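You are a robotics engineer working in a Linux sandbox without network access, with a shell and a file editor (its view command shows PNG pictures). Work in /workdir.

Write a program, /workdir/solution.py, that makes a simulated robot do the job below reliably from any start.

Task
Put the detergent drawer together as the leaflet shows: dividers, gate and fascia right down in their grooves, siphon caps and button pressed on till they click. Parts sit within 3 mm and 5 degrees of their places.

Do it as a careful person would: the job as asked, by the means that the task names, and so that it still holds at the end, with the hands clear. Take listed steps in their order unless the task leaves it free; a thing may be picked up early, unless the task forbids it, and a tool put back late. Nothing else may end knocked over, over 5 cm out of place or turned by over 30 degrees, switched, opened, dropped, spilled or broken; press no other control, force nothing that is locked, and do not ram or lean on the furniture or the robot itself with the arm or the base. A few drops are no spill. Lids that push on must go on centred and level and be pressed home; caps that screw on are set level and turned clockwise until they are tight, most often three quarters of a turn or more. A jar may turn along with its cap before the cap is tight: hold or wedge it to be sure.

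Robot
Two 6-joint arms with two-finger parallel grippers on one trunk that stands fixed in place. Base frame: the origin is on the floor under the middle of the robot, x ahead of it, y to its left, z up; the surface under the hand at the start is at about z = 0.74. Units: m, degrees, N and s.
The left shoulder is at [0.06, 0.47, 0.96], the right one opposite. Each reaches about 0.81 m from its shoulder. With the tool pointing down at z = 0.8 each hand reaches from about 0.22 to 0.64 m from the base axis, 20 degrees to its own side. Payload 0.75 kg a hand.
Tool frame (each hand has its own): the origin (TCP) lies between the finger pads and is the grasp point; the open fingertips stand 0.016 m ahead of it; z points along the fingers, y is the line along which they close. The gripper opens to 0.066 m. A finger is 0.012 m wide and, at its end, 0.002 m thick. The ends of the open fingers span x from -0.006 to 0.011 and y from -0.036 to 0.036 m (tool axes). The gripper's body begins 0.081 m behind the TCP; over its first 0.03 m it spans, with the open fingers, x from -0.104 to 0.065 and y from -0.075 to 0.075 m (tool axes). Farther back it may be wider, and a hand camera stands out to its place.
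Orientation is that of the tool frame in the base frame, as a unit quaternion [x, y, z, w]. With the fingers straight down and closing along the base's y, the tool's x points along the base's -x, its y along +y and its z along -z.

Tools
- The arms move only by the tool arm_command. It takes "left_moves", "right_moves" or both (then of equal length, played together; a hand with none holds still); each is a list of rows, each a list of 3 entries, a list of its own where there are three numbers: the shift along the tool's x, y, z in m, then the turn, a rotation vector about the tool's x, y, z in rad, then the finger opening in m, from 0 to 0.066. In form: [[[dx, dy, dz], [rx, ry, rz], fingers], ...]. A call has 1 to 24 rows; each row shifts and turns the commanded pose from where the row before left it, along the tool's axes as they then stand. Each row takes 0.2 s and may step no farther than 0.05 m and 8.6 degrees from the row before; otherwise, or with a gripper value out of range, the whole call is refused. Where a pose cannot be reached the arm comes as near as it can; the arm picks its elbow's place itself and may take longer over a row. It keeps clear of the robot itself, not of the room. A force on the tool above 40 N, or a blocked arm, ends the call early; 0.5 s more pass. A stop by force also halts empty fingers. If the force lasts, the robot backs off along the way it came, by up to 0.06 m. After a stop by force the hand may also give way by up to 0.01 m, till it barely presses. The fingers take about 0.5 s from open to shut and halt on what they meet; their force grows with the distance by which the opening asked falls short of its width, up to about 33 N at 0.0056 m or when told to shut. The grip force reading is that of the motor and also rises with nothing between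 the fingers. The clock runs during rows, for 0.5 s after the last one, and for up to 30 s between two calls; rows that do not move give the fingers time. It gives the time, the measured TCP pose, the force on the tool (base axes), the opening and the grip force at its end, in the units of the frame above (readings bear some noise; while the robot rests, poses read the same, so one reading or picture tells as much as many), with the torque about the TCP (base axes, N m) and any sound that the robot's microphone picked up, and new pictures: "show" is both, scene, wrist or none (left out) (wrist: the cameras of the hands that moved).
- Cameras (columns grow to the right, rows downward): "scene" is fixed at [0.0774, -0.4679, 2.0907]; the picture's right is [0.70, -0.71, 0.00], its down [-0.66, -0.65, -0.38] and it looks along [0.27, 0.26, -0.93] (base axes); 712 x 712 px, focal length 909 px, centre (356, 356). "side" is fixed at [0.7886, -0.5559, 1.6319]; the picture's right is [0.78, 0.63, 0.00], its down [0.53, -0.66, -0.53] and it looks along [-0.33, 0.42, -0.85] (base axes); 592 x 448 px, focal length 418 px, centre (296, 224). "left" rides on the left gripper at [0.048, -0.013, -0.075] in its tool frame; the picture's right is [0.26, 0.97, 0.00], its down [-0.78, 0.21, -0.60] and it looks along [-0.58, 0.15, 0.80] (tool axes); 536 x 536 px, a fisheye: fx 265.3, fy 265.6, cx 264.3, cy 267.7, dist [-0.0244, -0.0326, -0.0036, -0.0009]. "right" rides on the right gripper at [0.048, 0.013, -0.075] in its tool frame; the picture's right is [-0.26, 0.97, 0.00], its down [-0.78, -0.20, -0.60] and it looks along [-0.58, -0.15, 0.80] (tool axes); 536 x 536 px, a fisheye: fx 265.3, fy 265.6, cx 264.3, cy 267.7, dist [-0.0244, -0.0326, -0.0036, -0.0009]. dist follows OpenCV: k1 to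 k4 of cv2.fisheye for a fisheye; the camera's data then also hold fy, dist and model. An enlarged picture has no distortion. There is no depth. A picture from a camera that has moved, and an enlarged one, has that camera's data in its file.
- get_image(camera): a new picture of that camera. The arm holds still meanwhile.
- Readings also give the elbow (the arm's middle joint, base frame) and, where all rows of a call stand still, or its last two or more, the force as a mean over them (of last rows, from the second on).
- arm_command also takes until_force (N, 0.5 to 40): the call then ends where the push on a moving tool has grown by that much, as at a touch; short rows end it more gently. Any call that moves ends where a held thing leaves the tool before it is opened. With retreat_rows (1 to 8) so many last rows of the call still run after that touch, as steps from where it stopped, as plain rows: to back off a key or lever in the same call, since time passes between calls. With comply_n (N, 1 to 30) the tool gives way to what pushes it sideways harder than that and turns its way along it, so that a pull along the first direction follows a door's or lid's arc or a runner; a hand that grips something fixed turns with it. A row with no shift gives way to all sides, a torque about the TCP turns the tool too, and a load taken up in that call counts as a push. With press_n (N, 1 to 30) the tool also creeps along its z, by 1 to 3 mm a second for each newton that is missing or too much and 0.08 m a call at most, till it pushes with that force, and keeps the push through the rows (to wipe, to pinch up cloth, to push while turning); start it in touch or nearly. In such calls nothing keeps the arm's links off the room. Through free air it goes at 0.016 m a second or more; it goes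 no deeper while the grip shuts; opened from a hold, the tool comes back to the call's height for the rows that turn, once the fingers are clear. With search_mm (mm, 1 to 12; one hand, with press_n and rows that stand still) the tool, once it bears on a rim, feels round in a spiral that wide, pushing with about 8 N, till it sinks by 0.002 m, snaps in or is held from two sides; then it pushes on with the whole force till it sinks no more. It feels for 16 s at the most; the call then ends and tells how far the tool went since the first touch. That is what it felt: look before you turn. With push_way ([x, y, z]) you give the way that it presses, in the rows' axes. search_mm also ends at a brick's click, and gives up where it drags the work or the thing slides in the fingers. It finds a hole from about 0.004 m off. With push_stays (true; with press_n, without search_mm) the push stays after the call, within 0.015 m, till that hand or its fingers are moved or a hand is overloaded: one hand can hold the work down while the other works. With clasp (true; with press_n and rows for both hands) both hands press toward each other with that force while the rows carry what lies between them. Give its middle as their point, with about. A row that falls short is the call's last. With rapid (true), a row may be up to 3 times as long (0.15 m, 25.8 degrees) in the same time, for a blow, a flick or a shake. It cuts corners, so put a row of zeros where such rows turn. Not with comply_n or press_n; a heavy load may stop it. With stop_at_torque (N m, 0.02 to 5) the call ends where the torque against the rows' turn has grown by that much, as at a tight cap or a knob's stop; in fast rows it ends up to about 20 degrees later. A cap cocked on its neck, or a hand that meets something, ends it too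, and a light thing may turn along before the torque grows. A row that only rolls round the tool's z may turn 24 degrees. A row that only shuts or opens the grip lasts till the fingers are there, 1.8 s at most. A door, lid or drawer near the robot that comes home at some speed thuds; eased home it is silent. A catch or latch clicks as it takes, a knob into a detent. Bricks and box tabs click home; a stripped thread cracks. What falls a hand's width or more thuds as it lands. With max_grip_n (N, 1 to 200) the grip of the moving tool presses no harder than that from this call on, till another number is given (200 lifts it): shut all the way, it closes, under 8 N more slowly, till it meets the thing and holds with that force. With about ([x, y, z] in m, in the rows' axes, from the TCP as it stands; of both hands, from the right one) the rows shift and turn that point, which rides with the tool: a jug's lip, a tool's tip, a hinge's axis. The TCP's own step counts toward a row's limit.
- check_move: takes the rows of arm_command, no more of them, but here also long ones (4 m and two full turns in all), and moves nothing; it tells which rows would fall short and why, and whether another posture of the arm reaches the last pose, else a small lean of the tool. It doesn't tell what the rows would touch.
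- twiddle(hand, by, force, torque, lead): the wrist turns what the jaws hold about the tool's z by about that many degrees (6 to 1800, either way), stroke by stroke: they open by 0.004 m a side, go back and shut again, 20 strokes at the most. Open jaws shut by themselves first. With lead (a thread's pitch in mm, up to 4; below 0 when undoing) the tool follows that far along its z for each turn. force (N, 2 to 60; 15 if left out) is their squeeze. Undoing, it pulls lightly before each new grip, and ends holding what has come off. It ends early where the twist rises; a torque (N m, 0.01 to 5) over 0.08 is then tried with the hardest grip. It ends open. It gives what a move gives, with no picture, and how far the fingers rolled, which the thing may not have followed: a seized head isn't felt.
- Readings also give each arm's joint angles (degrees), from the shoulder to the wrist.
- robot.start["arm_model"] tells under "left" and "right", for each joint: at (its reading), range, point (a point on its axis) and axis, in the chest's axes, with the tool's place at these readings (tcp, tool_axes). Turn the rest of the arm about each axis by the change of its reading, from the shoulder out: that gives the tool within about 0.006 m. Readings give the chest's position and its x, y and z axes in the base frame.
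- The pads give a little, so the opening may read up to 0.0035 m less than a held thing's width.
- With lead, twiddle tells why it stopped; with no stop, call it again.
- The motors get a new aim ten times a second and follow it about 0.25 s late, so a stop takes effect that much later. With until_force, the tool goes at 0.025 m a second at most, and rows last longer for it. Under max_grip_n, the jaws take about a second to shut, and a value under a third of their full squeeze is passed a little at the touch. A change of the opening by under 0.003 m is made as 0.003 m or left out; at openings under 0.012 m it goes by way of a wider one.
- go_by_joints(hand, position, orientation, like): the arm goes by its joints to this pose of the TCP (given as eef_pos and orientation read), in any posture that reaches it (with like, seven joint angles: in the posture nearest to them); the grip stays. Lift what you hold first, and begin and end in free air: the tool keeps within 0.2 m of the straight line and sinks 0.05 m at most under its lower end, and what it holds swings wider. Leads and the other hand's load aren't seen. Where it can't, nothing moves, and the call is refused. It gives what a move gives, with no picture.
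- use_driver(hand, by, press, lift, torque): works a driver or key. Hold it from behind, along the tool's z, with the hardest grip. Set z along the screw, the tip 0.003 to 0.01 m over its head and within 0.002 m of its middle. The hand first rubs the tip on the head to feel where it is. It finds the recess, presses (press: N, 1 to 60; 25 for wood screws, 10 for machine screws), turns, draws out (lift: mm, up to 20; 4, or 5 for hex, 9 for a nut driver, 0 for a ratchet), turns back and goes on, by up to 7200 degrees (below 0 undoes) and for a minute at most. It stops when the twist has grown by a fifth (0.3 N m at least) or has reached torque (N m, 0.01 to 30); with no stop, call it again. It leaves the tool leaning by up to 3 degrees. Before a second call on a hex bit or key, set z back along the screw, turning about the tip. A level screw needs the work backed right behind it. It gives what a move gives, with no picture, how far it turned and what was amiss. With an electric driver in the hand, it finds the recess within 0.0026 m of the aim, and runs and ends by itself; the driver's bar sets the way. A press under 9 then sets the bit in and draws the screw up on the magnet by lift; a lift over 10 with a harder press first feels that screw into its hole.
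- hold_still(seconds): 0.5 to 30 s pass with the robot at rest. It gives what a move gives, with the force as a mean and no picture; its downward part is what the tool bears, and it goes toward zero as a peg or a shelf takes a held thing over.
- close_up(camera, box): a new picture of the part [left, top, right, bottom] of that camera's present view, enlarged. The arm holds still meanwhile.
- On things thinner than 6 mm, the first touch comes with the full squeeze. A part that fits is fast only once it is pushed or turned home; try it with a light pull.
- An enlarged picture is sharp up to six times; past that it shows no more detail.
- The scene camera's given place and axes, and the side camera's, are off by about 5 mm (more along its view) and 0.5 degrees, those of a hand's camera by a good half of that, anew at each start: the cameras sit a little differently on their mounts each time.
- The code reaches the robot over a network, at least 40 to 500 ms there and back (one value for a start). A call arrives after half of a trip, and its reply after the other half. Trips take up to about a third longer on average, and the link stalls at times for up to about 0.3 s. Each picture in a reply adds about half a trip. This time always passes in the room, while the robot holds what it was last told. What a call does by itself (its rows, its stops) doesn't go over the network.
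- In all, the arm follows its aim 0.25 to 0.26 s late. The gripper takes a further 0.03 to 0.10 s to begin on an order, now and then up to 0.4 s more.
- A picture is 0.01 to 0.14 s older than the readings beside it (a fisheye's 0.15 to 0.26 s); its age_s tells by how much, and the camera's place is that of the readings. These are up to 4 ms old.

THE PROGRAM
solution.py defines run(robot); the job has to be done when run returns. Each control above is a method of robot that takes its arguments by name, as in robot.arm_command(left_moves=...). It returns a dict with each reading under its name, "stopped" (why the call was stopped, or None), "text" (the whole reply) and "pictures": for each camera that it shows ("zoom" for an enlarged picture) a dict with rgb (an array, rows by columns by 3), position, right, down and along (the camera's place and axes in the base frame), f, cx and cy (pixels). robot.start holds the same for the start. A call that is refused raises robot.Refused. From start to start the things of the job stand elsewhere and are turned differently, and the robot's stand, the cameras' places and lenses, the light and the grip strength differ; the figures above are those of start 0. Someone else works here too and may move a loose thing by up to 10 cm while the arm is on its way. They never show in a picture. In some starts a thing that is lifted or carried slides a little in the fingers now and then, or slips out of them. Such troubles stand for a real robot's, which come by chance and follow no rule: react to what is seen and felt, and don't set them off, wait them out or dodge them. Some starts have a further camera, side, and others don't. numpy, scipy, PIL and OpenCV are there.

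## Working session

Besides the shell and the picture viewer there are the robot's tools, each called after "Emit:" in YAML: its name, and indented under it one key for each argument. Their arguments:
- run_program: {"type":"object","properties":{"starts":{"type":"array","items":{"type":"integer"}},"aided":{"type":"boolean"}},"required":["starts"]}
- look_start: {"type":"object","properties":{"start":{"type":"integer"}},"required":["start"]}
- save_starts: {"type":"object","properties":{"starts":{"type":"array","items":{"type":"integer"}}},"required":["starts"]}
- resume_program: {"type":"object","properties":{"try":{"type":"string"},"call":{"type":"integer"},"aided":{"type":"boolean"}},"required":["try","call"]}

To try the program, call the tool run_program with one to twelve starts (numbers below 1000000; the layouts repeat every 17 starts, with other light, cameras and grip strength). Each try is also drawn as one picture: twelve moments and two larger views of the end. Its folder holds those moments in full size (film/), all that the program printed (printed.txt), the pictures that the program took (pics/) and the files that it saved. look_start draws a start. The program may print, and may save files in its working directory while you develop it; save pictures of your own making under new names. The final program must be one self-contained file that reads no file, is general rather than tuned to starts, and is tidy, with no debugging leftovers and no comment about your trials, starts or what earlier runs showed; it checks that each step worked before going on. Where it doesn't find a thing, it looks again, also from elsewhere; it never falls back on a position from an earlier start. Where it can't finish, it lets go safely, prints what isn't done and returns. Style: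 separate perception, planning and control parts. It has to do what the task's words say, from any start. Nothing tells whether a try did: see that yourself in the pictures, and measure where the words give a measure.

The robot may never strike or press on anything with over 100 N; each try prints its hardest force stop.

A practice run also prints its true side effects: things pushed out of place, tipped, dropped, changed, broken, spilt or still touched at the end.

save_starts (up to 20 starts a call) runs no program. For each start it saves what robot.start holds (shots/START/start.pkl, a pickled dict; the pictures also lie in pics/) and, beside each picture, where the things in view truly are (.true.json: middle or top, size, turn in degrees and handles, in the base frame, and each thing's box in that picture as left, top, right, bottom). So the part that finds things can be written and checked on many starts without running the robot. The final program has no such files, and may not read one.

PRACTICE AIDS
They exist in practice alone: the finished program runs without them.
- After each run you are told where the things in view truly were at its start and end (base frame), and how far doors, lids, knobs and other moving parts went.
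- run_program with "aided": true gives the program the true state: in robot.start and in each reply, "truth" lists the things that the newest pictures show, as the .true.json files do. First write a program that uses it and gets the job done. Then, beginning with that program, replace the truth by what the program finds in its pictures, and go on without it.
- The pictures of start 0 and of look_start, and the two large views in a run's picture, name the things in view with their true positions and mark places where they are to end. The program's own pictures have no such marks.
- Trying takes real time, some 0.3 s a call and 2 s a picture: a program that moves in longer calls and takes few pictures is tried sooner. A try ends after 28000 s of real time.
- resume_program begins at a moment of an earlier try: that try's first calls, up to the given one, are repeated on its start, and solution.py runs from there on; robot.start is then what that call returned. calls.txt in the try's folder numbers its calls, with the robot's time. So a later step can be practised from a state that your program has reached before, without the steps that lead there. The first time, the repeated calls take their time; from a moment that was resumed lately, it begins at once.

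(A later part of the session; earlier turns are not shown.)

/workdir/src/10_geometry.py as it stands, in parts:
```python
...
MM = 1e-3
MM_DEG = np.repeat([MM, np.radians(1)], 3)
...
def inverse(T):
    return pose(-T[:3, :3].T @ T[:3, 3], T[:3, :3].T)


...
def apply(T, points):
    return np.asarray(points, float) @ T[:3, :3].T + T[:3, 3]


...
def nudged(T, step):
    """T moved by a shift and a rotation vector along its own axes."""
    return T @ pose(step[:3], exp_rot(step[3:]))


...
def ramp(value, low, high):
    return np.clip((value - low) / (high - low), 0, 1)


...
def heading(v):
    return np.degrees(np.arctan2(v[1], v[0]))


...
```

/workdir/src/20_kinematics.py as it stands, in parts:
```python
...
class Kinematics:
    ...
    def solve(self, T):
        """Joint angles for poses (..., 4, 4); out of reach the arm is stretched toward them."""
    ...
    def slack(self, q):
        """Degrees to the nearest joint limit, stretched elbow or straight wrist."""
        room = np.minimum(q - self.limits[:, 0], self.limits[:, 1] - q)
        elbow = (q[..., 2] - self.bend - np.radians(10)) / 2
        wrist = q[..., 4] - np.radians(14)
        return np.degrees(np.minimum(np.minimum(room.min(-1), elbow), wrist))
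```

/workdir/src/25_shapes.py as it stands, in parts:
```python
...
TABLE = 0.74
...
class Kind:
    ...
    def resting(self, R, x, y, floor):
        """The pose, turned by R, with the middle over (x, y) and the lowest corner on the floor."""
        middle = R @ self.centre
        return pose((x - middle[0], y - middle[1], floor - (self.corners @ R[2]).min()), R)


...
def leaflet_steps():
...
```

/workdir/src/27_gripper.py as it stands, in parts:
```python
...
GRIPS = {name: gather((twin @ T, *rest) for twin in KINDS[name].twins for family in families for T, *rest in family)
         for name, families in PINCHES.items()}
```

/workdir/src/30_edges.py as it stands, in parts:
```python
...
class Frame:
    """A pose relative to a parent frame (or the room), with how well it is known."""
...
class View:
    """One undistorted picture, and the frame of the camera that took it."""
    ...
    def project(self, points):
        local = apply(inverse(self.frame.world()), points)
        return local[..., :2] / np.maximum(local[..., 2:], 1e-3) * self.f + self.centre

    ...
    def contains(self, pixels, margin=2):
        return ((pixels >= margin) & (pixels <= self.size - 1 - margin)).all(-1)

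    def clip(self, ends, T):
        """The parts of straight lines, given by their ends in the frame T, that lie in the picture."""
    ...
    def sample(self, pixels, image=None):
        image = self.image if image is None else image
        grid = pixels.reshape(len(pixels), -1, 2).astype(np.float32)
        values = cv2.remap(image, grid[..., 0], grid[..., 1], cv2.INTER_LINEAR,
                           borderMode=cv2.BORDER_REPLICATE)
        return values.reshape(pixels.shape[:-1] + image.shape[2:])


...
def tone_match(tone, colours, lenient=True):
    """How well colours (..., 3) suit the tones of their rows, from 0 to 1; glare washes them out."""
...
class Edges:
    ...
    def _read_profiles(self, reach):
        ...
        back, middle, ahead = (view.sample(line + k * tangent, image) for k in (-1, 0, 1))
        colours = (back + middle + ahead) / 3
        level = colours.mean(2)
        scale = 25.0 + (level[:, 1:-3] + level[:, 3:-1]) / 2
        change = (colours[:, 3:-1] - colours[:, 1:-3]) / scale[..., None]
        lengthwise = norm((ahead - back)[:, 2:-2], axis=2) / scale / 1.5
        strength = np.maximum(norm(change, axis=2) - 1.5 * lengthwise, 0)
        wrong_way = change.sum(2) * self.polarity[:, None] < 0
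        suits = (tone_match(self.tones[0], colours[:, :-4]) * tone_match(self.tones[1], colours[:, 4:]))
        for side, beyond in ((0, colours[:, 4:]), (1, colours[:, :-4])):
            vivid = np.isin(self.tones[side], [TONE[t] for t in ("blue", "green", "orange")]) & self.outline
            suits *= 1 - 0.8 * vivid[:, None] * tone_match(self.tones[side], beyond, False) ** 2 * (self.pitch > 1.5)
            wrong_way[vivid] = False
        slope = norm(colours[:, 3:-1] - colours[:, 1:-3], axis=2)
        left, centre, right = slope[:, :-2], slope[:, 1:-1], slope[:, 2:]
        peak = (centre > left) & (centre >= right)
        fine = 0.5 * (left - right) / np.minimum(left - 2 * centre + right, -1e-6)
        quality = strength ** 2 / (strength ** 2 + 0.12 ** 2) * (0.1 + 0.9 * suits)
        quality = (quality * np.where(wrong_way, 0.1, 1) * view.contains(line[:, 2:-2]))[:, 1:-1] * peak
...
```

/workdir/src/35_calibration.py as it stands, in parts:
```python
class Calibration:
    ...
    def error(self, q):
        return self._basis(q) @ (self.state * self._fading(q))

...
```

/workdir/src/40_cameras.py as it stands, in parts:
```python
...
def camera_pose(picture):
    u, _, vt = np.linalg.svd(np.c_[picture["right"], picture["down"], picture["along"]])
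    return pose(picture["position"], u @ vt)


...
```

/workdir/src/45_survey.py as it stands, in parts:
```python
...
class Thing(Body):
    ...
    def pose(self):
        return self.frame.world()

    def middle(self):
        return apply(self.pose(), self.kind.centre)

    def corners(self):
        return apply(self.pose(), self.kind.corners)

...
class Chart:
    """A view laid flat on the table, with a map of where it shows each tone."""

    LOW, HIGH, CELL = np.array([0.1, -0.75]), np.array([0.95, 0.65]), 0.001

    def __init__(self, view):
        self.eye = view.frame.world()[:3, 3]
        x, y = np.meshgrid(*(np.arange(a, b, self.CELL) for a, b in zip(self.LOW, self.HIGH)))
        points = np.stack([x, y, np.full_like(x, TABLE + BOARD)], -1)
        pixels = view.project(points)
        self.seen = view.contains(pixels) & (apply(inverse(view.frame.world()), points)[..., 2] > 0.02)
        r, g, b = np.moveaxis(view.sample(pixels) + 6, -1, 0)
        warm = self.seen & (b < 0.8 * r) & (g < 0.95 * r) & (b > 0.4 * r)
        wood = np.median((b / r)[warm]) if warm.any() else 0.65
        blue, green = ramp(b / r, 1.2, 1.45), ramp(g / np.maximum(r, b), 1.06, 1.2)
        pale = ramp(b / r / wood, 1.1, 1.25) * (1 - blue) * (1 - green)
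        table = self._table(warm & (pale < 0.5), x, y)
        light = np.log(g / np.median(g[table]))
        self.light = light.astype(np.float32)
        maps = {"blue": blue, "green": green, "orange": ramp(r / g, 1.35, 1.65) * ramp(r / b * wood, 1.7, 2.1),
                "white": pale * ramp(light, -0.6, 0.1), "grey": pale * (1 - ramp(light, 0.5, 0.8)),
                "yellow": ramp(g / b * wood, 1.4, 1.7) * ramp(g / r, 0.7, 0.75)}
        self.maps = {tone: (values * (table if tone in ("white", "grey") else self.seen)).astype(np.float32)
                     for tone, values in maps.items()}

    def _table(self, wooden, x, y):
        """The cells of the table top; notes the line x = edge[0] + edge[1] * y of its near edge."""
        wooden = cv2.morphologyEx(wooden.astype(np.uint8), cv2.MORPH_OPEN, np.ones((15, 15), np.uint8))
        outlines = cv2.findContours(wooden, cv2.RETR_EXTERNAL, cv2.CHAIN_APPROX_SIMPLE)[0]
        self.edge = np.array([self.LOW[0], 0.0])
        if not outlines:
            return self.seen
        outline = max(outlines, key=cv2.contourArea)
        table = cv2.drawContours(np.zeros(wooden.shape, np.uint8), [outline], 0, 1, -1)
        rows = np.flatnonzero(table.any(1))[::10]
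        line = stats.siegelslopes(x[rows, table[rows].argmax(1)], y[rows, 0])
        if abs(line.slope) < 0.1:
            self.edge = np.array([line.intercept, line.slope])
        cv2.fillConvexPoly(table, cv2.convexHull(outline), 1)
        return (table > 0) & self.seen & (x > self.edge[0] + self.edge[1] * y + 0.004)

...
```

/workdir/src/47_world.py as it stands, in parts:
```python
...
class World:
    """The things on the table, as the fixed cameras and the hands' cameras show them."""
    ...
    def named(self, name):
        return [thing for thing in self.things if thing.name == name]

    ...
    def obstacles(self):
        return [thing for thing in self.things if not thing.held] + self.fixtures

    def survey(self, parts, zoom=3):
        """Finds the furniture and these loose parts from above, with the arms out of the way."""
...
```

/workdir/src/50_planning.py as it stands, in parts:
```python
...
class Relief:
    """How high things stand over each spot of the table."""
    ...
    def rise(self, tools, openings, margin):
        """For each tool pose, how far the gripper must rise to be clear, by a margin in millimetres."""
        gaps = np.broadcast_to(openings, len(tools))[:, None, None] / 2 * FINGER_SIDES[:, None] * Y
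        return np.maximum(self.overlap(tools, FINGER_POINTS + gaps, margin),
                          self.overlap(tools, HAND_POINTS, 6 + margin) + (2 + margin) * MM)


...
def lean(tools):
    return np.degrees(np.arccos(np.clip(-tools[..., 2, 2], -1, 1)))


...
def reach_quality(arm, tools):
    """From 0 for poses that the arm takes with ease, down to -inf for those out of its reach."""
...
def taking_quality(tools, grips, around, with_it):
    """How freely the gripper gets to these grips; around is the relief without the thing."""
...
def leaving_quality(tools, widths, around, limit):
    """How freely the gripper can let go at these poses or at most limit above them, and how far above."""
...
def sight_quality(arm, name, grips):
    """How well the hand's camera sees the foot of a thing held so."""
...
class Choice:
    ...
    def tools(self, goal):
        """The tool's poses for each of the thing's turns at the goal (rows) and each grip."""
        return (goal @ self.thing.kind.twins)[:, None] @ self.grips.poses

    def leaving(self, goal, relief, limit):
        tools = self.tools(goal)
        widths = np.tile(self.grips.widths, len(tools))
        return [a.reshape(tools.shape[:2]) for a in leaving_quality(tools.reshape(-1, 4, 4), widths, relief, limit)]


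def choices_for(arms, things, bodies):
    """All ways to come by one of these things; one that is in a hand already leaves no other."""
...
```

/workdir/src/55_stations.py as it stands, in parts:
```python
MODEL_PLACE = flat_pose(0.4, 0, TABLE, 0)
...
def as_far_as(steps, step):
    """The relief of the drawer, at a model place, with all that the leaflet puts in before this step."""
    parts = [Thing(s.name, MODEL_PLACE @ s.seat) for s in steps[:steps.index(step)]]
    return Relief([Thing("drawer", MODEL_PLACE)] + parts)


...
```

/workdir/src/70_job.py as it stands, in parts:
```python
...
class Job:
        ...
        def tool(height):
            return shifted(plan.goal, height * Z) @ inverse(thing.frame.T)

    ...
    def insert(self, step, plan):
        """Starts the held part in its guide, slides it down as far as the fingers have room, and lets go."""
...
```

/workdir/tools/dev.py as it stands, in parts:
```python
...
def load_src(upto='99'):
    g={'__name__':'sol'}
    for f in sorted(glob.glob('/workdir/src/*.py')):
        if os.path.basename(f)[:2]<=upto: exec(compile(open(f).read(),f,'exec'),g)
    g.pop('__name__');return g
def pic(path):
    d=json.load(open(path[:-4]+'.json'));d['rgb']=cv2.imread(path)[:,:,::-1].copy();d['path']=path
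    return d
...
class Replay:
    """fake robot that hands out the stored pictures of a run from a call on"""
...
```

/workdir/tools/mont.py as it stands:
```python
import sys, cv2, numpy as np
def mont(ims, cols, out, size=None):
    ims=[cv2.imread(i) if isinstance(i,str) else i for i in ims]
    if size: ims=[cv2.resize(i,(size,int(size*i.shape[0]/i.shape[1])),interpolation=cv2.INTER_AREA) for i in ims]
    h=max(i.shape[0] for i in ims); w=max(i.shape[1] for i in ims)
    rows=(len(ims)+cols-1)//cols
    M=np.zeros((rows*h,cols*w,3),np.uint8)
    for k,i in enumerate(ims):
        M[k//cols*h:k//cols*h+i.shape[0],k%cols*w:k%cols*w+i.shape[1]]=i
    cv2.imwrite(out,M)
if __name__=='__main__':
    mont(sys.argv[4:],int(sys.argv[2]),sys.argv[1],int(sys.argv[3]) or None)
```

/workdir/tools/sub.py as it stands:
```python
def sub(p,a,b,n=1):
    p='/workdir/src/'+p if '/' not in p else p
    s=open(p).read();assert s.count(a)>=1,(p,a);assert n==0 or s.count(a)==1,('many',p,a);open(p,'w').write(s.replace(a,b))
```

View /workdir/view/a.png

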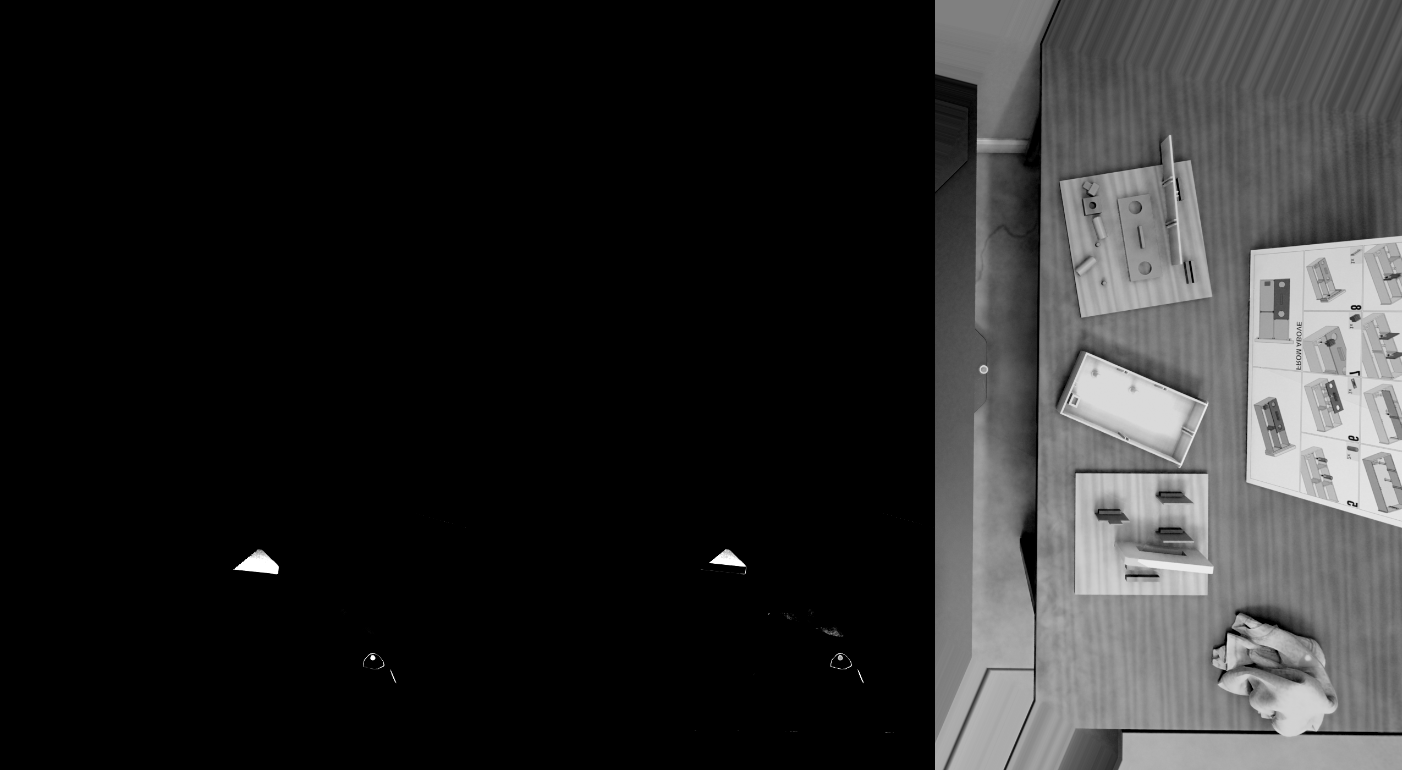

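```bash
cd /workdir && ls shots | tr '\n' ' '; cat > exp/cast.py <<'E'
import sys;sys.path.insert(0,'tools')
from dev import *
G=load_src();globals().update(G)
for f in sorted(glob.glob('shots/*/pics/000_scene.png'))+sorted(glob.glob('runs/03[01]*/pics/000_scene.png')):
    p=pic(f);v=View(p,Frame(camera_pose(p)))
    x,y=np.meshgrid(np.arange(.35,.9,.004),np.arange(-.55,.5,.004));px=v.project(np.stack([x,y,x*0+TABLE],-1));c=v.sample(px)[v.contains(px)]+6
    r,g,b=c.T;w=(r>g)&(g>b);t=np.median(c[w],0)
    ok=(c.max(1)<255)&(c.min(1)>np.percentile(c.min(1),90));wh=np.median(c[ok],0) if ok.sum()>20 else c[0]*np.nan
    print(f.split('/')[1],'table',t.round(),(t[1:]/t[0]).round(2),w.mean().round(2),'white',wh.round(),(wh[1:]/wh[0]).round(2),ok.sum())
E
python3 exp/cast.py
```

```text
0 1 10 11 12 13 14 15 16 2 3 4 5 6 7 8 9 0 table [155. 126.  93.] [0.81 0.6 ] 0.96 white [242. 241. 222.] [0.99 0.91] 3595
1 table [174. 143. 117.] [0.82 0.67] 0.96 white [253. 249. 245.] [0.99 0.97] 198
10 table [151. 124.  97.] [0.82 0.64] 0.94 white [250. 239. 227.] [0.96 0.91] 2503
11 table [161. 135. 102.] [0.84 0.63] 0.86 white [253. 253. 248.] [1.   0.98] 132
12 table [187. 147. 105.] [0.78 0.56] 0.91 white [nan nan nan] [nan nan] 18
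13 table [162. 138. 109.] [0.85 0.67] 0.73 white [254. 254. 253.] [1. 1.] 24
14 table [163. 136. 111.] [0.84 0.68] 0.83 white [249. 246. 241.] [0.99 0.97] 1009
15 table [164. 135. 103.] [0.82 0.63] 0.97 white [252. 240. 222.] [0.95 0.88] 1361
16 table [151. 120.  92.] [0.8  0.61] 0.96 white [245. 231. 216.] [0.94 0.88] 3619
2 table [151. 129. 106.] [0.85 0.7 ] 0.7 white [247. 251. 250.] [1.02 1.01] 706
3 table [143. 127.  97.] [0.89 0.68] 0.72 white [232. 243. 237.] [1.05 1.02] 3562
4 table [153. 125.  96.] [0.82 0.63] 0.94 white [252. 245. 227.] [0.97 0.9 ] 2024
5 table [171. 139. 106.] [0.81 0.62] 0.96 white [249. 239. 224.] [0.96 0.9 ] 1327
6 table [143. 129. 110.] [0.9  0.77] 0.63 white [247. 251. 252.] [1.02 1.02] 260
7 table [141. 122. 102.] [0.86 0.72] 0.69 white [243. 246. 245.] [1.01 1.01] 1987
8 table [123. 106.  84.] [0.86 0.69] 0.55 white [248. 253. 247.] [1.02 1.  ] 929
9 table [159. 138. 113.] [0.87 0.71] 0.86 white [nan nan nan] [nan nan] 0
030_start17 table [174. 146. 119.] [0.84 0.68] 0.87 white [nan nan nan] [nan nan] 15
030_start18 table [164. 129.  97.] [0.78 0.59] 0.96 white [249. 240. 225.] [0.96 0.9 ] 674
030_start19 table [144. 119.  93.] [0.83 0.65] 0.9 white [241. 239. 229.] [0.99 0.95] 3576
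030_start8 table [123. 106.  84.] [0.86 0.69] 0.55 white [248. 253. 247.] [1.02 1.  ] 929
031_start0 table [155. 126.  93.] [0.81 0.6 ] 0.96 white [242. 241. 222.] [0.99 0.91] 3595
031_start1 table [174. 143. 117.] [0.82 0.67] 0.96 white [253. 249. 245.] [0.99 0.97] 198
031_start14 table [163. 136. 111.] [0.84 0.68] 0.83 white [249. 246. 241.] [0.99 0.97] 1009
031_start18 table [164. 129.  97.] [0.78 0.59] 0.96 white [249. 240. 225.] [0.96 0.9 ] 674
031_start5 table [171. 139. 106.] [0.81 0.62] 0.96 white [249. 239. 224.] [0.96 0.9 ] 1327
031_start6 table [143. 129. 110.] [0.9  0.77] 0.63 white [247. 251. 252.] [1.02 1.02] 260
031_start7 table [141. 122. 102.] [0.86 0.72] 0.69 white [243. 246. 245.] [1.01 1.01] 1987
031_start8 table [123. 106.  84.] [0.86 0.69] 0.55 white [248. 253. 247.] [1.02 1.  ] 929
```

```bash
cd /workdir && cat > /tmp/ed.py <<'E'
import sys;sys.path.insert(0,'tools')
from sub import sub
sub('45_survey.py','''        r, g, b = np.moveaxis(view.sample(pixels) + 6, -1, 0)
        warm = self.seen & (b < 0.8 * r) & (g < 0.95 * r) & (b > 0.4 * r)
        wood = np.median((b / r)[warm]) if warm.any() else 0.65
        blue, green = ramp(b / r, 1.2, 1.45), ramp(g / np.maximum(r, b), 1.06, 1.2)
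''','''        r, g, b = np.moveaxis(self._balanced(view.sample(pixels) + 6, self.seen & (x > 0.3)), -1, 0)
        warm = self.seen & (b < 0.8 * r) & (g < 0.95 * r) & (b > 0.4 * r)
        wood = self.WOOD[2]
        blue, green = ramp(b / r, 1.2, 1.45), ramp(g / np.maximum(r, b), 1.06, 1.2)
''')
sub('45_survey.py','''np.array([0.95, 0.65]), 0.001
''','''np.array([0.95, 0.65]), 0.001
    WOOD = np.array([1, 0.83, 0.64])
''')
sub('45_survey.py','''    def _table(self''','''    def _balanced(self, colours, region):
        """Takes out the camera's colour cast, by the table's colour."""
        shares = colours[region][::20] / colours[region][::20, :1]
        shares = shares[(shares[:, 1] < 1) & (shares[:, 2] < 0.93 * shares[:, 1])]
        return colours * (np.clip(self.WOOD / np.median(shares, 0), 0.78, 1.25) if len(shares) else 1)

    def _table(self''')
E
python3 /tmp/ed.py; cat > exp/sv.py <<'E'
import sys,time;sys.path.insert(0,'tools')
from dev import *
G=load_src();globals().update(G)
tiles=[]
for run in sys.argv[1:]:
    r=Replay(run,0);w=World(r);t=time.time()
    keep={};vv=w.camera.view
    def view(*a): keep['v']=vv(*a);return keep['v']
    w.camera.view=view
    try: w.survey([s.name for s in leaflet_steps()])
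    except Trouble as e: print(run,e);continue
    print(run[5:],len(w.things),' '.join('%s:%.2f'%(t.name[:5],t.score) for t in w.things),w.edge,round(time.time()-t))
    v=keep['v'];im=np.clip(v.rgb[:,:,::-1],0,255).astype(np.uint8).copy()
    for t in w.things:
        for s in t.solids: cv2.polylines(im,[cv2.convexHull(np.round(v.project(apply(t.pose(),s.corners))).astype(np.int32))],True,(255,0,255),1,cv2.LINE_AA)
    px=v.project(np.vstack([t.corners() for t in w.things if t.name!='leaflet']));a,b=np.maximum(px.min(0)-40,0).astype(int),(px.max(0)+40).astype(int)
    cv2.imwrite('view/sv_%s.jpg'%run[5:],im[a[1]:b[1],a[0]:b[0]])
E
python3 exp/sv.py runs/031* runs/030_start1[79] runs/013*
```

```text
031_start0 13 drawe:0.67 sipho:0.71 divid:0.54 leafl:0.72 cover:0.64 gate:0.48 cap:0.78 cap:0.74 butto:0.59 long :0.70 fasci:0.62 short:0.56 short:0.52 [0.28 0.03] 13
031_start1 12 drawe:0.64 sipho:0.66 divid:0.63 leafl:0.46 cover:0.67 cap:0.67 cap:0.76 butto:0.53 long :0.73 fasci:0.47 short:0.66 short:0.53 [0.3  0.01] 12
031_start14 13 drawe:0.75 divid:0.61 sipho:0.55 leafl:0.70 gate:0.55 cover:0.42 cap:0.68 cap:0.71 butto:0.61 fasci:0.68 long :0.66 short:0.59 short:0.57 [0.29 0.1 ] 13
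031_start18 13 drawe:0.70 sipho:0.52 divid:0.44 leafl:0.67 cover:0.68 gate:0.53 cap:0.76 cap:0.66 butto:0.65 long :0.69 fasci:0.57 short:0.52 short:0.50 [0.29 0.  ] 12
031_start5 13 drawe:0.67 divid:0.61 sipho:0.47 leafl:0.60 cover:0.67 gate:0.47 cap:0.76 cap:0.72 butto:0.58 fasci:0.77 long :0.69 short:0.54 short:0.40 [0.34 0.01] 12
031_start6 12 drawe:0.55 sipho:0.46 divid:0.45 leafl:0.71 cover:0.41 cap:0.57 cap:0.44 butto:0.51 long :0.53 fasci:0.47 short:0.43 short:0.29 [ 0.28 -0.01] 12
031_start7 13 drawe:0.68 sipho:0.62 divid:0.50 leafl:0.71 cover:0.59 gate:0.32 cap:0.68 cap:0.68 butto:0.40 long :0.65 fasci:0.58 short:0.65 short:0.65 [ 0.28 -0.  ] 13
031_start8 13 drawe:0.62 divid:0.60 sipho:0.52 leafl:0.67 cover:0.57 gate:0.46 cap:0.78 cap:0.70 butto:0.54 long :0.65 fasci:0.62 short:0.64 short:0.57 [ 0.2  -0.01] 13
030_start17 13 drawe:0.74 sipho:0.56 divid:0.49 leafl:0.51 cover:0.62 gate:0.56 cap:0.78 cap:0.75 butto:0.63 long :0.70 fasci:0.67 short:0.77 short:0.70 [0.29 0.  ] 12
030_start19 13 drawe:0.65 sipho:0.64 divid:0.45 leafl:0.75 cover:0.61 gate:0.53 cap:0.70 cap:0.66 butto:0.47 long :0.74 fasci:0.65 short:0.65 short:0.60 [0.29 0.  ] 13
013_start17 13 drawe:0.74 sipho:0.56 divid:0.49 leafl:0.52 cover:0.64 gate:0.56 cap:0.77 cap:0.75 butto:0.63 long :0.71 fasci:0.67 short:0.78 short:0.68 [0.29 0.  ] 12
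013_start18 13 drawe:0.70 sipho:0.52 divid:0.43 leafl:0.67 cover:0.68 gate:0.54 cap:0.76 cap:0.65 butto:0.65 long :0.69 fasci:0.60 short:0.51 short:0.49 [0.29 0.  ] 12
013_start19 13 drawe:0.65 sipho:0.64 divid:0.45 leafl:0.75 cover:0.62 gate:0.55 cap:0.73 cap:0.64 butto:0.50 long :0.75 fasci:0.65 short:0.65 short:0.59 [0.29 0.  ] 13Traceback (most recent call last):
  File "/workdir/exp/sv.py", line 10, in <module>
    try: w.survey([s.name for s in leaflet_steps()])
         ~~~~~~~~^^^^^^^^^^^^^^^^^^^^^^^^^^^^^^^^^^^
  File "/workdir/src/47_world.py", line 41, in survey
    view = self.camera.view(self.REGION, zoom)
  File "/workdir/exp/sv.py", line 8, in view
    def view(*a): keep['v']=vv(*a);return keep['v']
                            ~~^^^^
  File "/workdir/src/40_cameras.py", line 19, in view
    picture = self.robot.get_image(camera=self.name)["pictures"][self.name]
              ~~~~~~~~~~~~~~~~~~~~^^^^^^^^^^^^^^^^^^
  File "/workdir/tools/dev.py", line 50, in get_image
    def get_image(s,camera): return s.nxt('get_image',camera)
                                    ~~~~~^^^^^^^^^^^^^^^^^^^^
  File "/workdir/tools/dev.py", line 48, in nxt
    while s.L[s.i][0]!=name: s.i+=1
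          ~~~^^^^^
IndexError: list index out of range
```

```bash
cd /workdir && rm -f view/a.png; python3 - <<'E'
import cv2,numpy as np
t=[]
for r in ('031_start6','031_start1','031_start7'):
    im=cv2.imread('view/sv_%s.jpg'%r);t.append(cv2.resize(im[:520,:520],(500,500)))
cv2.imwrite('view/a.png',np.hstack(t))
E
grep find runs/031_start1/notes.txt | head -14
```

```text
[19 18s] find drawer 0.64
[19 18s] find siphon board 0.66
[19 18s] find divider board 0.63
[19 18s] find leaflet 0.51
[19 18s] find cover 0.67
[19 18s] find gate 0.27
[19 18s] find cap 0.76
[19 18s] find cap 0.67
[19 18s] find button 0.53
[19 18s] find fascia 0.47
[19 18s] find long divider 0.73
[19 18s] find short divider 0.66
[19 18s] find short divider 0.53
[133 240s] find siphon board 0.68
```

View /workdir/view/a.png

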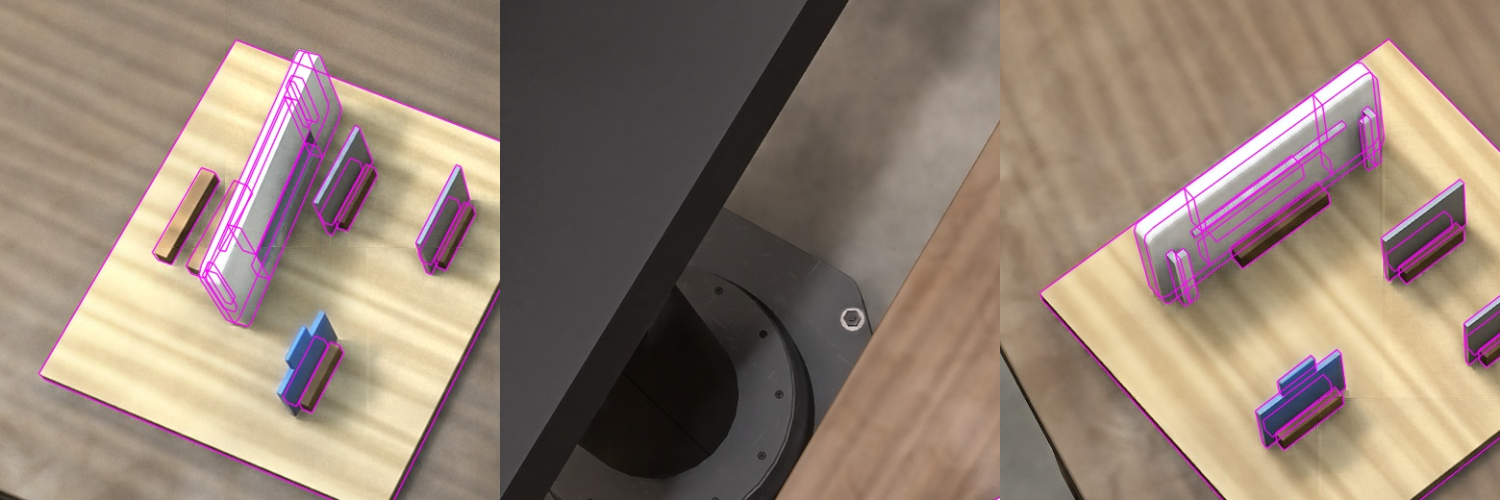

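```bash
cd /workdir && cat > /tmp/ed.py <<'E'
import sys;sys.path.insert(0,'tools')
from sub import sub
sub('30_edges.py','''        suits = (tone_match(self.tones[0], colours[:, :-4]) * tone_match(self.tones[1], colours[:, 4:]))
        for side, beyond in ((0, colours[:, 4:]), (1, colours[:, :-4])):
''','''        suits = 1.0
        for side, near, beyond in ((0, colours[:, :-4], colours[:, 4:]), (1, colours[:, 4:], colours[:, :-4])):
            unblurred = np.maximum(near + 0.3 * (near - beyond), 0.4 * near)
            suits = suits * np.maximum(tone_match(self.tones[side], near), tone_match(self.tones[side], unblurred, False))
''')
E
python3 /tmp/ed.py; python3 exp/sv.py runs/031_start{1,6,7,5,14}
```

```text
031_start1 13 drawe:0.64 sipho:0.66 divid:0.63 leafl:0.44 cover:0.82 gate:0.41 cap:0.68 cap:0.77 butto:0.53 long :0.74 fasci:0.49 short:0.67 short:0.54 [0.3  0.01] 12
031_start6 13 drawe:0.55 sipho:0.47 divid:0.46 leafl:0.71 cover:0.67 gate:0.49 cap:0.72 cap:0.59 butto:0.52 long :0.63 fasci:0.51 short:0.47 short:0.41 [ 0.28 -0.01] 12
031_start7 13 drawe:0.68 sipho:0.62 divid:0.50 leafl:0.71 cover:0.73 gate:0.61 cap:0.72 cap:0.75 butto:0.45 long :0.72 fasci:0.62 short:0.67 short:0.66 [ 0.28 -0.  ] 14
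031_start5 13 drawe:0.67 divid:0.61 sipho:0.47 leafl:0.60 cover:0.77 gate:0.52 cap:0.75 cap:0.72 butto:0.58 fasci:0.77 long :0.69 short:0.56 short:0.41 [0.34 0.01] 12
031_start14 13 drawe:0.76 divid:0.61 sipho:0.55 leafl:0.70 cover:0.73 gate:0.62 cap:0.72 cap:0.71 butto:0.62 long :0.69 fasci:0.68 short:0.59 short:0.58 [0.29 0.1 ] 13
```

```bash
cd /workdir && cat > tools/n.sh <<'E'
#!/bin/bash
# n.sh RUN FROM TO : condensed notes
awk -v a=${2:-0} -v b=${3:-99999} '{c=substr($1,2)+0; if($1 ~ /^\[[0-9]/){k=(c>=a&&c<=b)} if(k)print}' /workdir/runs/$1/notes.txt | grep -v "${X:-  aim\|find\| look \|in hand\|checkpoint [^t]\|mount\|cap end\|survey}" | sed 's/np.float64//g; s/  */ /g; s/\([0-9]\.[0-9][0-9][0-9]\)[0-9]*/\1/g' | cut -c1-${W:-170}
E
chmod +x tools/n.sh; tools/n.sh 031_start14 0 160; echo; tools/n.sh 031_start1 225 310
```

```text
[21 19s] next long divider -1.7 -1.7 best -1.5
[25 47s] take long divider right -1.63 lean 15.0 [18.52 0. 41.04] 0.003 0.013
[35 70s] gripped [ 0.65 0.98 -1.23] 0.002
[43 93s] rel [-28. -4.24 31.15 -27.97 -5.22 34.39] 7.0
[45 97s] rel [-7.1 1.42 5.35 -7.07 1.87 9.42] 2.5
[50 106s] rel [-5.83 -0.76 5.52 -5.7 -0.12 13.16] 1.0
[52 109s] rel [ 1.11 -0.44 -11.48 1.24 0.16 -3.88] 3.4
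[52 109s] down 0.000
[54 114s] rel [ -0.3 -0.29 -43.21 -0.3 -0.2 -43.2 ] 25.2
[57 119s] off seat long divider 0.56 [-0.03 0.1 0.76] 0.800
[57 119s] next short divider None -inf best -2.3
[61 136s] slide to [ 0.42 -0.05] -4.636 18
[61 136s] take drawer right -9.35 lean 0.0 [ 72.2 -56.5 46. ] 0.003 0.013
[72 157s] gripped [ 1.11 -0.74 1.68] 0.002
[79 175s] slid to [ 0.42 -0.05] -5.088
[79 175s] next short divider -2.3 -2.3 best -2.3
[83 190s] take short divider left -2.5 lean 30.0 [-5.92 0. 39.66] 0.003 0.013
[90 202s] gripped [-0.03 -0.26 0.39] 0.002
[96 218s] rel [-1.03 26.62 25.61 -1.35 26.38 30.68] 3.3
[98 221s] rel [ 0.16 8.3 7.4 0.23 8.09 12.11] 0.4
[101 226s] rel [-0.71 4.79 2.87 -0.75 4.6 7.39] 1.3
[103 229s] rel [-0.34 5.16 4.18 -0.47 4.96 8.72] 0.8
[105 232s] rel [-0.26 0.03 -7.68 0.06 -0.15 -3.29] 3.5
[105 232s] down 0.002
[107 237s] rel [ -0.53 0.25 -42.04 -0.23 0.25 -42.04] 32.1
[110 242s] off seat short divider 0.41 [0.06 0.02 1.84] 1.905
[110 242s] next short divider -6.6 -6.5 best -4.6
[115 262s] next short divider None -inf best -inf
[115 262s] TROUBLE there is no way to get the short divider to its place
[115 262s] checkpoint trouble
[126 273s] next short divider -7.3 -7.2 best -5.1
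[129 293s] next short divider None -inf best -inf
[129 293s] TROUBLE there is no way to get the short divider to its place
[129 293s] checkpoint trouble
[145 303s] next short divider -7.4 -7.3 best -5.0
[148 327s] next short divider None -inf best -inf
[148 327s] TROUBLE there is no way to get the short divider to its place
[148 327s] checkpoint trouble

[226 452s] rel [ 0.23 1.21 -11.86 0.23 1.21 -11.86] 1.7
[229 457s] off seat cap 0.65 [-0.01 0.08 1.45] 1.485
[232 465s] off seat cap 0.34 [0.01 0.05 1.12] 1.142
[236 474s] SOUND ['heard: snap']
[236 474s] pressed 9 0.0 [ 1.17 1.38 -4.99] [-1.43 -1.94 9.7 ]
[240 479s] off seat cap 0.35 [-0.01 -0.04 -0.09] -0.081
[240 479s] next cap None -inf best -inf
[255 506s] take cap right -1.55 lean 0.0 [11. 0. 31.8] 0.016 0.013
[266 530s] gripped [-0.01 -0.55 0.19] 0.015
[269 532s] next cap None -inf best -inf
[269 532s] TROUBLE there is no way to get the cap to its place
[269 532s] checkpoint trouble
[278 556s] next cap None -inf best -inf
[278 556s] TROUBLE there is no way to get the cap to its place
[278 556s] checkpoint trouble
[290 556s] next cap None -inf best -inf
[290 556s] TROUBLE there is no way to get the cap to its place
[290 556s] checkpoint trouble
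[302 556s] next cap None -inf best -inf
[302 556s] TROUBLE there is no way to get the cap to its place
[302 556s] checkpoint trouble
[309 556s] next cap None -inf best -inf
[309 556s] TROUBLE there is no way to get the cap to its place
[309 556s] checkpoint trouble
```

```bash
cd /workdir && cat >> tools/dev.py <<'E'
def state(G,run,call):
    class R:
        Refused=KeyError
    return G['restore'](R(),'/workdir/runs/%s/state%03d.pkl'%(run,call))
E
cat > exp/p14.py <<'E'
import sys;sys.path.insert(0,'tools')
from dev import *
G=load_src();globals().update(G)
for c in (110,115):
  J,_=state(G,'031_start14',c);w=J.world
  t=[t for t in w.named('short divider') if not t.seated][0];print(t.middle(),heading(t.pose()[:3,0]))
  g=GRIPS[t.name];tools=t.pose()@g.poses;b=w.obstacles()
  free=taking_quality(tools,g,Relief([x for x in b if x is not t]),Relief(b))
  a=J.arms[0];rq=reach_quality(a,tools)
  rd=tools@inverse(nudged(np.eye(4),a.calibration.error(a.q)));q=a.kinematics.solve(rd)
  for k in range(26): print(k,lean(tools[k]).round(),tools[k][:3,2],free[k].round(1),rq[k].round(1),a.kinematics.slack(q[k]).round(),np.degrees(q[k]).round())
  print(a.calibration.error(a.q)/MM_DEG)
  break
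J,_=state(G,'031_start1',269);w=J.world;a=J.arms[1];t=a.holds
print(t.frame.T, t.may_seat, a.tool())
E
python3 exp/p14.py; grep "in hand" runs/031_start1/notes.txt | tail -3;  rm -f view/a.png; python3 tools/mont.py view/a.png 3 500 $(grep " look " runs/031_start14/notes.txt | tail -n +22 | head -1 | awk '{printf "runs/031_start14/look%03d.jpg",$4}') $(ls runs/031_start1/look*.jpg | tail -5)
```

```text
[0.58 0.05 0.77] -1.6460991319278178
0 46.0 [ 0.71 -0.03 -0.7 ] -inf -3.6 9.0 [-48.  61.  51.  49.  44. -73.]
1 46.0 [ 0.71 -0.03 -0.7 ] -inf -2.2 13.0 [-48.  57.  62.  54.  38.  99.]
2 38.0 [ 0.62 -0.03 -0.79] -2.1 -inf 6.0 [-47.  64.  42.  35.  50. -59.]
3 38.0 [ 0.62 -0.03 -0.79] -1.1 -2.2 12.0 [-46.  58.  56.  38.  42. 115.]
4 31.0 [ 0.51 -0.03 -0.86] -0.6 -inf -0.0 [-45.  70.  27.  23.  61. -48.]
5 31.0 [ 0.51 -0.03 -0.86] -0.6 -2.8 9.0 [-45.  61.  48.  25.  50. 128.]
6 23.0 [ 0.39 -0.03 -0.92] -0.6 -inf -2.0 [-44.  72.  21.  16.  70. -42.]
7 23.0 [ 0.39 -0.03 -0.92] -0.6 -inf 4.0 [-43.  66.  35.  16.  61. 137.]
8 16.0 [ 0.27 -0.03 -0.96] -0.6 -inf -2.0 [-42.  72.  21.  10.  76. -39.]
9 16.0 [ 0.27 -0.03 -0.96] -0.6 -inf -2.0 [-41.  72.  21.   9.  74. 142.]
10 8.0 [ 0.14 -0.02 -0.99] -0.6 -inf -1.0 [-40.  71.  21.   5.  81. -36.]
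11 8.0 [ 0.14 -0.02 -0.99] -0.6 -inf -2.0 [-40.  72.  21.   4.  81. 145.]
12 1.0 [ 0.01 -0.02 -1.  ] -0.6 -inf -1.0 [-39.  71.  21.   0.  87. -34.]
13 1.0 [ 0.01 -0.02 -1.  ] -0.6 -inf -1.0 [-38.  71.  21.  -1.  87. 147.]
14 7.0 [-0.12 -0.02 -0.99] -0.6 -inf -2.0 [-38.  72.  21.  -4.  93. -33.]
15 7.0 [-0.12 -0.02 -0.99] -0.6 -inf -1.0 [-37.  71.  21.  -6.  93. 148.]
16 14.0 [-0.25 -0.01 -0.97] -0.6 -inf -2.0 [-36.  72.  21.  -9.  99. -32.]
17 14.0 [-0.25 -0.01 -0.97] -0.6 -inf -2.0 [-36.  72.  21. -10.  99. 149.]
18 22.0 [-0.37 -0.01 -0.93] -0.6 -inf -3.0 [-35.  73.  21. -13. 104. -31.]
19 22.0 [-0.37 -0.01 -0.93] -0.6 -inf -3.0 [-35.  73.  21. -14. 104. 149.]
20 29.0 [-0.49 -0.   -0.87] -0.6 -inf -4.0 [-34.  74.  21. -17. 110. -31.]
21 29.0 [-0.49 -0.   -0.87] -0.6 -inf -3.0 [-34.  73.  21. -18. 110. 149.]
22 37.0 [-0.6  0.  -0.8] -0.6 -inf -5.0 [-33.  75.  21. -21. 115. -32.]
23 37.0 [-0.6  0.  -0.8] -0.6 -inf -5.0 [-33.  75.  21. -22. 116. 149.]
24 44.0 [-0.7   0.01 -0.71] -0.6 -inf -7.0 [-33.  77.  21. -25. 120. -32.]
25 44.0 [-0.7   0.01 -0.71] -0.6 -inf -6.0 [-32.  76.  21. -26. 121. 148.]
[ 6.2   8.09  1.76  0.65  0.07 -3.34]
[[-0.34  0.01 -0.94  0.03]
 [-0.03 -1.    0.   -0.  ]
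 [-0.94  0.02  0.34  0.  ]
 [ 0.    0.    0.    1.  ]] True [[ 0.99 -0.14  0.01  0.36]
 [-0.14 -0.99 -0.01 -0.26]
 [ 0.01  0.01 -1.    0.8 ]
 [ 0.    0.    0.    1.  ]]
[212 434s]   in hand [ 1.19  0.05  0.09  0.37 -6.04 -0.5 ]
[223 449s]   in hand [0. 0. 0. 0. 0. 0.]
[269 532s]   in hand [-1.5  -0.34  1.33 -1.16 19.3   0.25]
```

View /workdir/view/a.png

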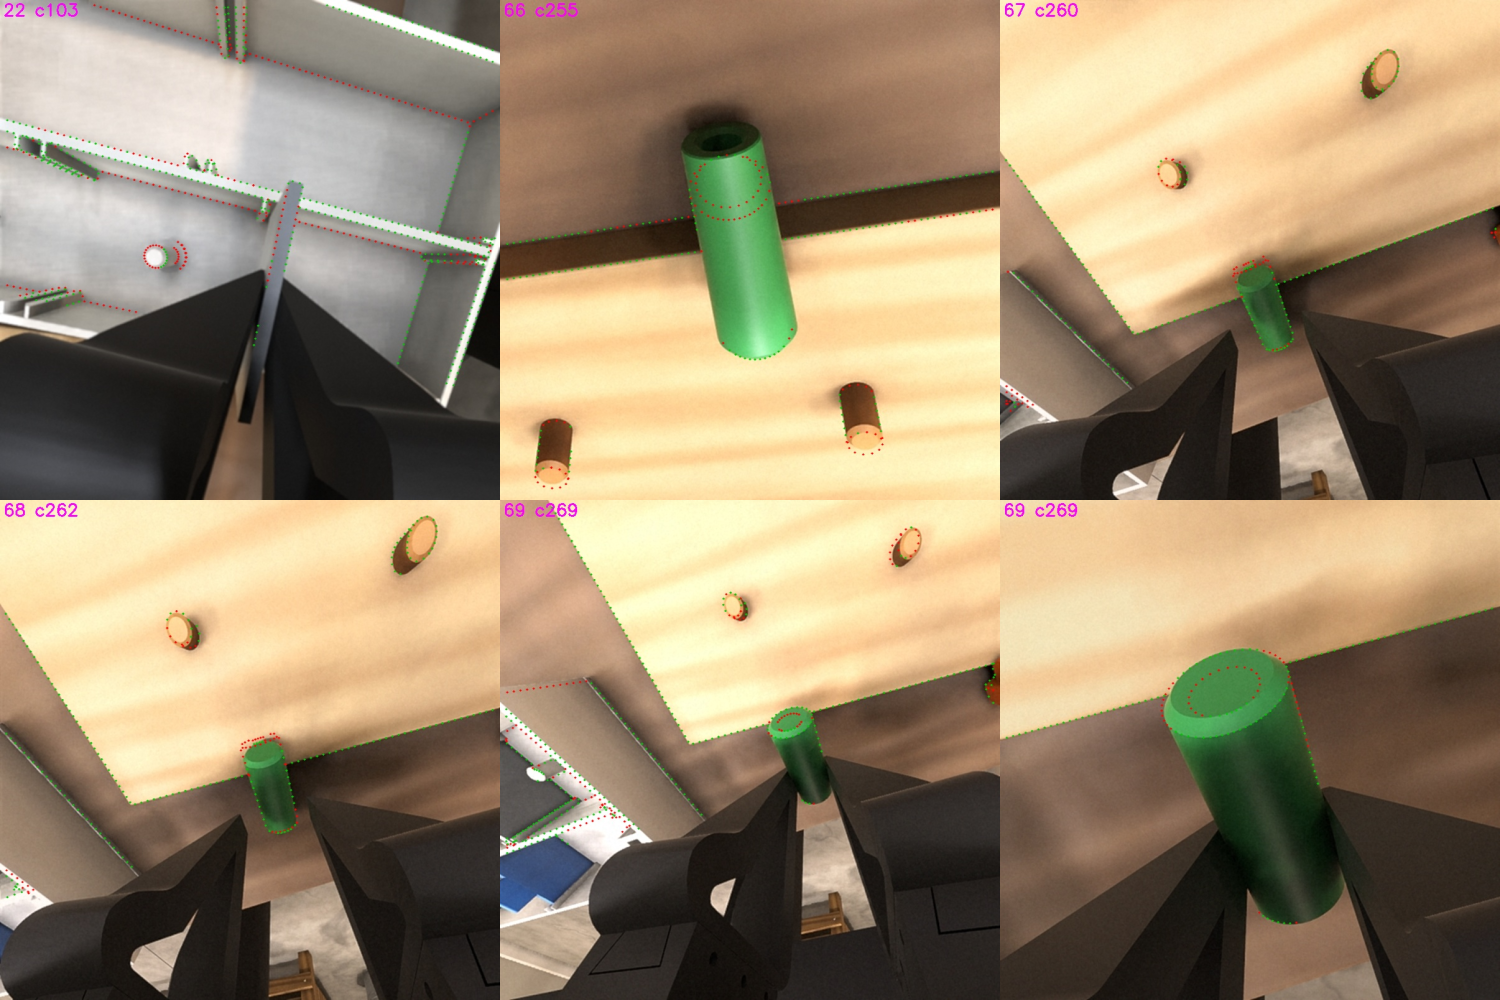

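```bash
cd /workdir && cat > exp/p14.py <<'E'
import sys;sys.path.insert(0,'tools')
from dev import *
G=load_src();globals().update(G)
J,_=state(G,'031_start14',115);w=J.world
print(np.degrees(J.arms[0].kinematics.limits).T)
t=[t for t in w.named('short divider') if not t.seated][0];print(t.middle(),heading(t.pose()[:3,0]))
g=GRIPS[t.name];tools=t.pose()@g.poses;b=w.obstacles()
free=taking_quality(tools,g,Relief([x for x in b if x is not t]),Relief(b))
a=J.arms[0];rq=reach_quality(a,tools)
rd=tools@inverse(nudged(np.eye(4),a.calibration.error(a.q)));q=a.kinematics.solve(rd)
st=J.steps[2];lv=leaving_quality(MODEL_PLACE@st.seat@g.poses,g.widths,as_far_as(J.steps,st),st.release)
for k in range(8): print(k,lean(tools[k]).round(),free[k].round(1),rq[k].round(1),a.kinematics.slack(q[k]).round(),lv[0][k],lv[1][k],sight_quality(a,t.name,g)[k])
J,_=state(G,'031_start1',269);w=J.world;a=J.arms[1];t=a.holds
ch=choices_for(J.arms,[t],w.obstacles())[0]
for rest in t.kind.steady:
    T=t.kind.resting(rest,0,0,0);tools=ch.tools(MODEL_PLACE@T).reshape(-1,4,4)
    print(lean(tools).round(),Relief([]).rise(tools,0.016,1)/MM,ch.leaving(MODEL_PLACE@T,Relief([]),.002)[0].ravel())
E
python3 exp/p14.py; X="  aim\|find" tools/n.sh 031_start1 240 269
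```

```text
[[-175. -104.    2. -175. -105. -175.]
 [ 175.   70.  178.  175.  126.  175.]]
[0.58 0.05 0.77] 178.06966555972352
0 45.0 -0.5 -inf -7.0 -1.044938413567597 0.010898768271351939 -0.0
1 45.0 -0.5 -inf -6.0 -0.9046266949855604 0.008092533899711207 -0.0
2 38.0 -0.5 -inf -6.0 -0.5708328845140438 0.0014166576902808758 -0.0
3 38.0 -0.5 -inf -5.0 -0.7786463186644994 0.005572926373289988 -0.0
4 30.0 -0.5 -inf -5.0 -0.5 0.0 -0.0
5 30.0 -0.5 -inf -4.0 -0.5400102734354424 0.0008002054687088478 -0.0
6 23.0 -0.5 -inf -4.0 -0.5 0.0 -0.0
7 23.0 -0.5 -inf -3.0 -0.5 0.0 -0.0
[110. 110. 110. 110. 110. 110. 110. 110. 110. 110. 110. 110. 110. 110. 110. 110. 110. 110. 110. 110. 110. 110. 110. 110.] [93.69 93.69 93.69 93.69 93.69 93.69 93.69 93.69 93.69 93.69 93.69 93.69 93.69 93.69 93.69 93.69 93.69 93.69 93.69 93.69 93.69 93.69 93.69 93.69] [-inf -inf -inf -inf -inf -inf -inf -inf -inf -inf -inf -inf -inf -inf -inf -inf -inf -inf -inf -inf -inf -inf -inf -inf]
[160. 156. 146. 133. 119. 105.  91.  77.  63.  50.  37.  25.  20.  24.  34.  47.  61.  75.  89. 103. 117. 130. 143. 155.] [246.01 247.56 233.97 204.1  159.97 104.6   73.17  53.9   31.89  11.31   3.25   1.62  -0.66   1.08   2.69   7.06  26.64  49.2   68.06  93.78 149.26 195.97 228.98 246.05] [-inf -inf -inf -inf -inf -inf -inf -inf -inf -inf -inf -inf -0.5 -inf -inf -inf -inf -inf -inf -inf -inf -inf -inf -inf]
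[240 479s] look 61 [ 0. 0.03 0.12 0.14 0.08 -0. ] drawe:0.86 long :0.51 short:0.65 cap:0.35 gate:0.45
[240 479s] off seat cap 0.35 [-0.01 -0.04 -0.09] -0.081
[240 479s] checkpoint done cap
[240 479s] next cap None -inf best -inf
[243 489s] look 62 [ 1.7 1.14 -0.07 0.22 0.02 0.27] drawe:0.50 long :0.22 sipho:0.74 cover:0.65 cap:0.60 butto:0.62
[246 493s] look 63 [-0.76 0.29 0.32 0.22 0.06 -0.25] drawe:0.46 sipho:0.80 cover:0.68 cap:0.63 butto:0.62
[246 493s] cap end 40 0.95 0.37 0.66 0.54
[249 497s] look 64 [ 0.22 -0.05 0.46 -0.33 -0.08 -0.15] sipho:0.73 cover:0.64 cap:0.50
[249 497s] cap end 0 0.77 0.39 1.0 -0.02
[252 501s] look 65 [-0.75 1.22 0.28 0.47 0.46 -0.11] drawe:0.59 sipho:0.80 cover:0.73 cap:0.54 butto:0.63
[255 506s] look 66 [ 0.59 -0.22 0.73 -0.32 -0.21 -0.12] sipho:0.55 cover:0.55 cap:0.35
[255 506s] take cap right -1.55 lean 0.0 [11. 0. 31.8] 0.016 0.013
[260 518s] look 67 [ 1. -0.19 -1.53 -0.85 -1.03 -0.35] drawe:0.70 sipho:0.80 cap:0.43
[262 521s] look 68 [-0.04 0.35 -0.67 -0.07 -0.6 0.05] drawe:0.75 sipho:0.77 cap:0.39
[266 530s] gripped [-0.01 -0.55 0.19] 0.015
[269 532s] in hand [-1.5 -0.34 1.33 -1.16 19.3 0.25]
[269 532s] look 69 [-0.28 0.12 -0.42 0.24 0.46 0.11] drawe:0.49 long :0.68 short:0.62 sipho:0.77 cap:0.46 butto:0.58
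[269 532s] next cap None -inf best -inf
[269 532s] TROUBLE there is no way to get the cap to its place
[269 532s] checkpoint trouble
```

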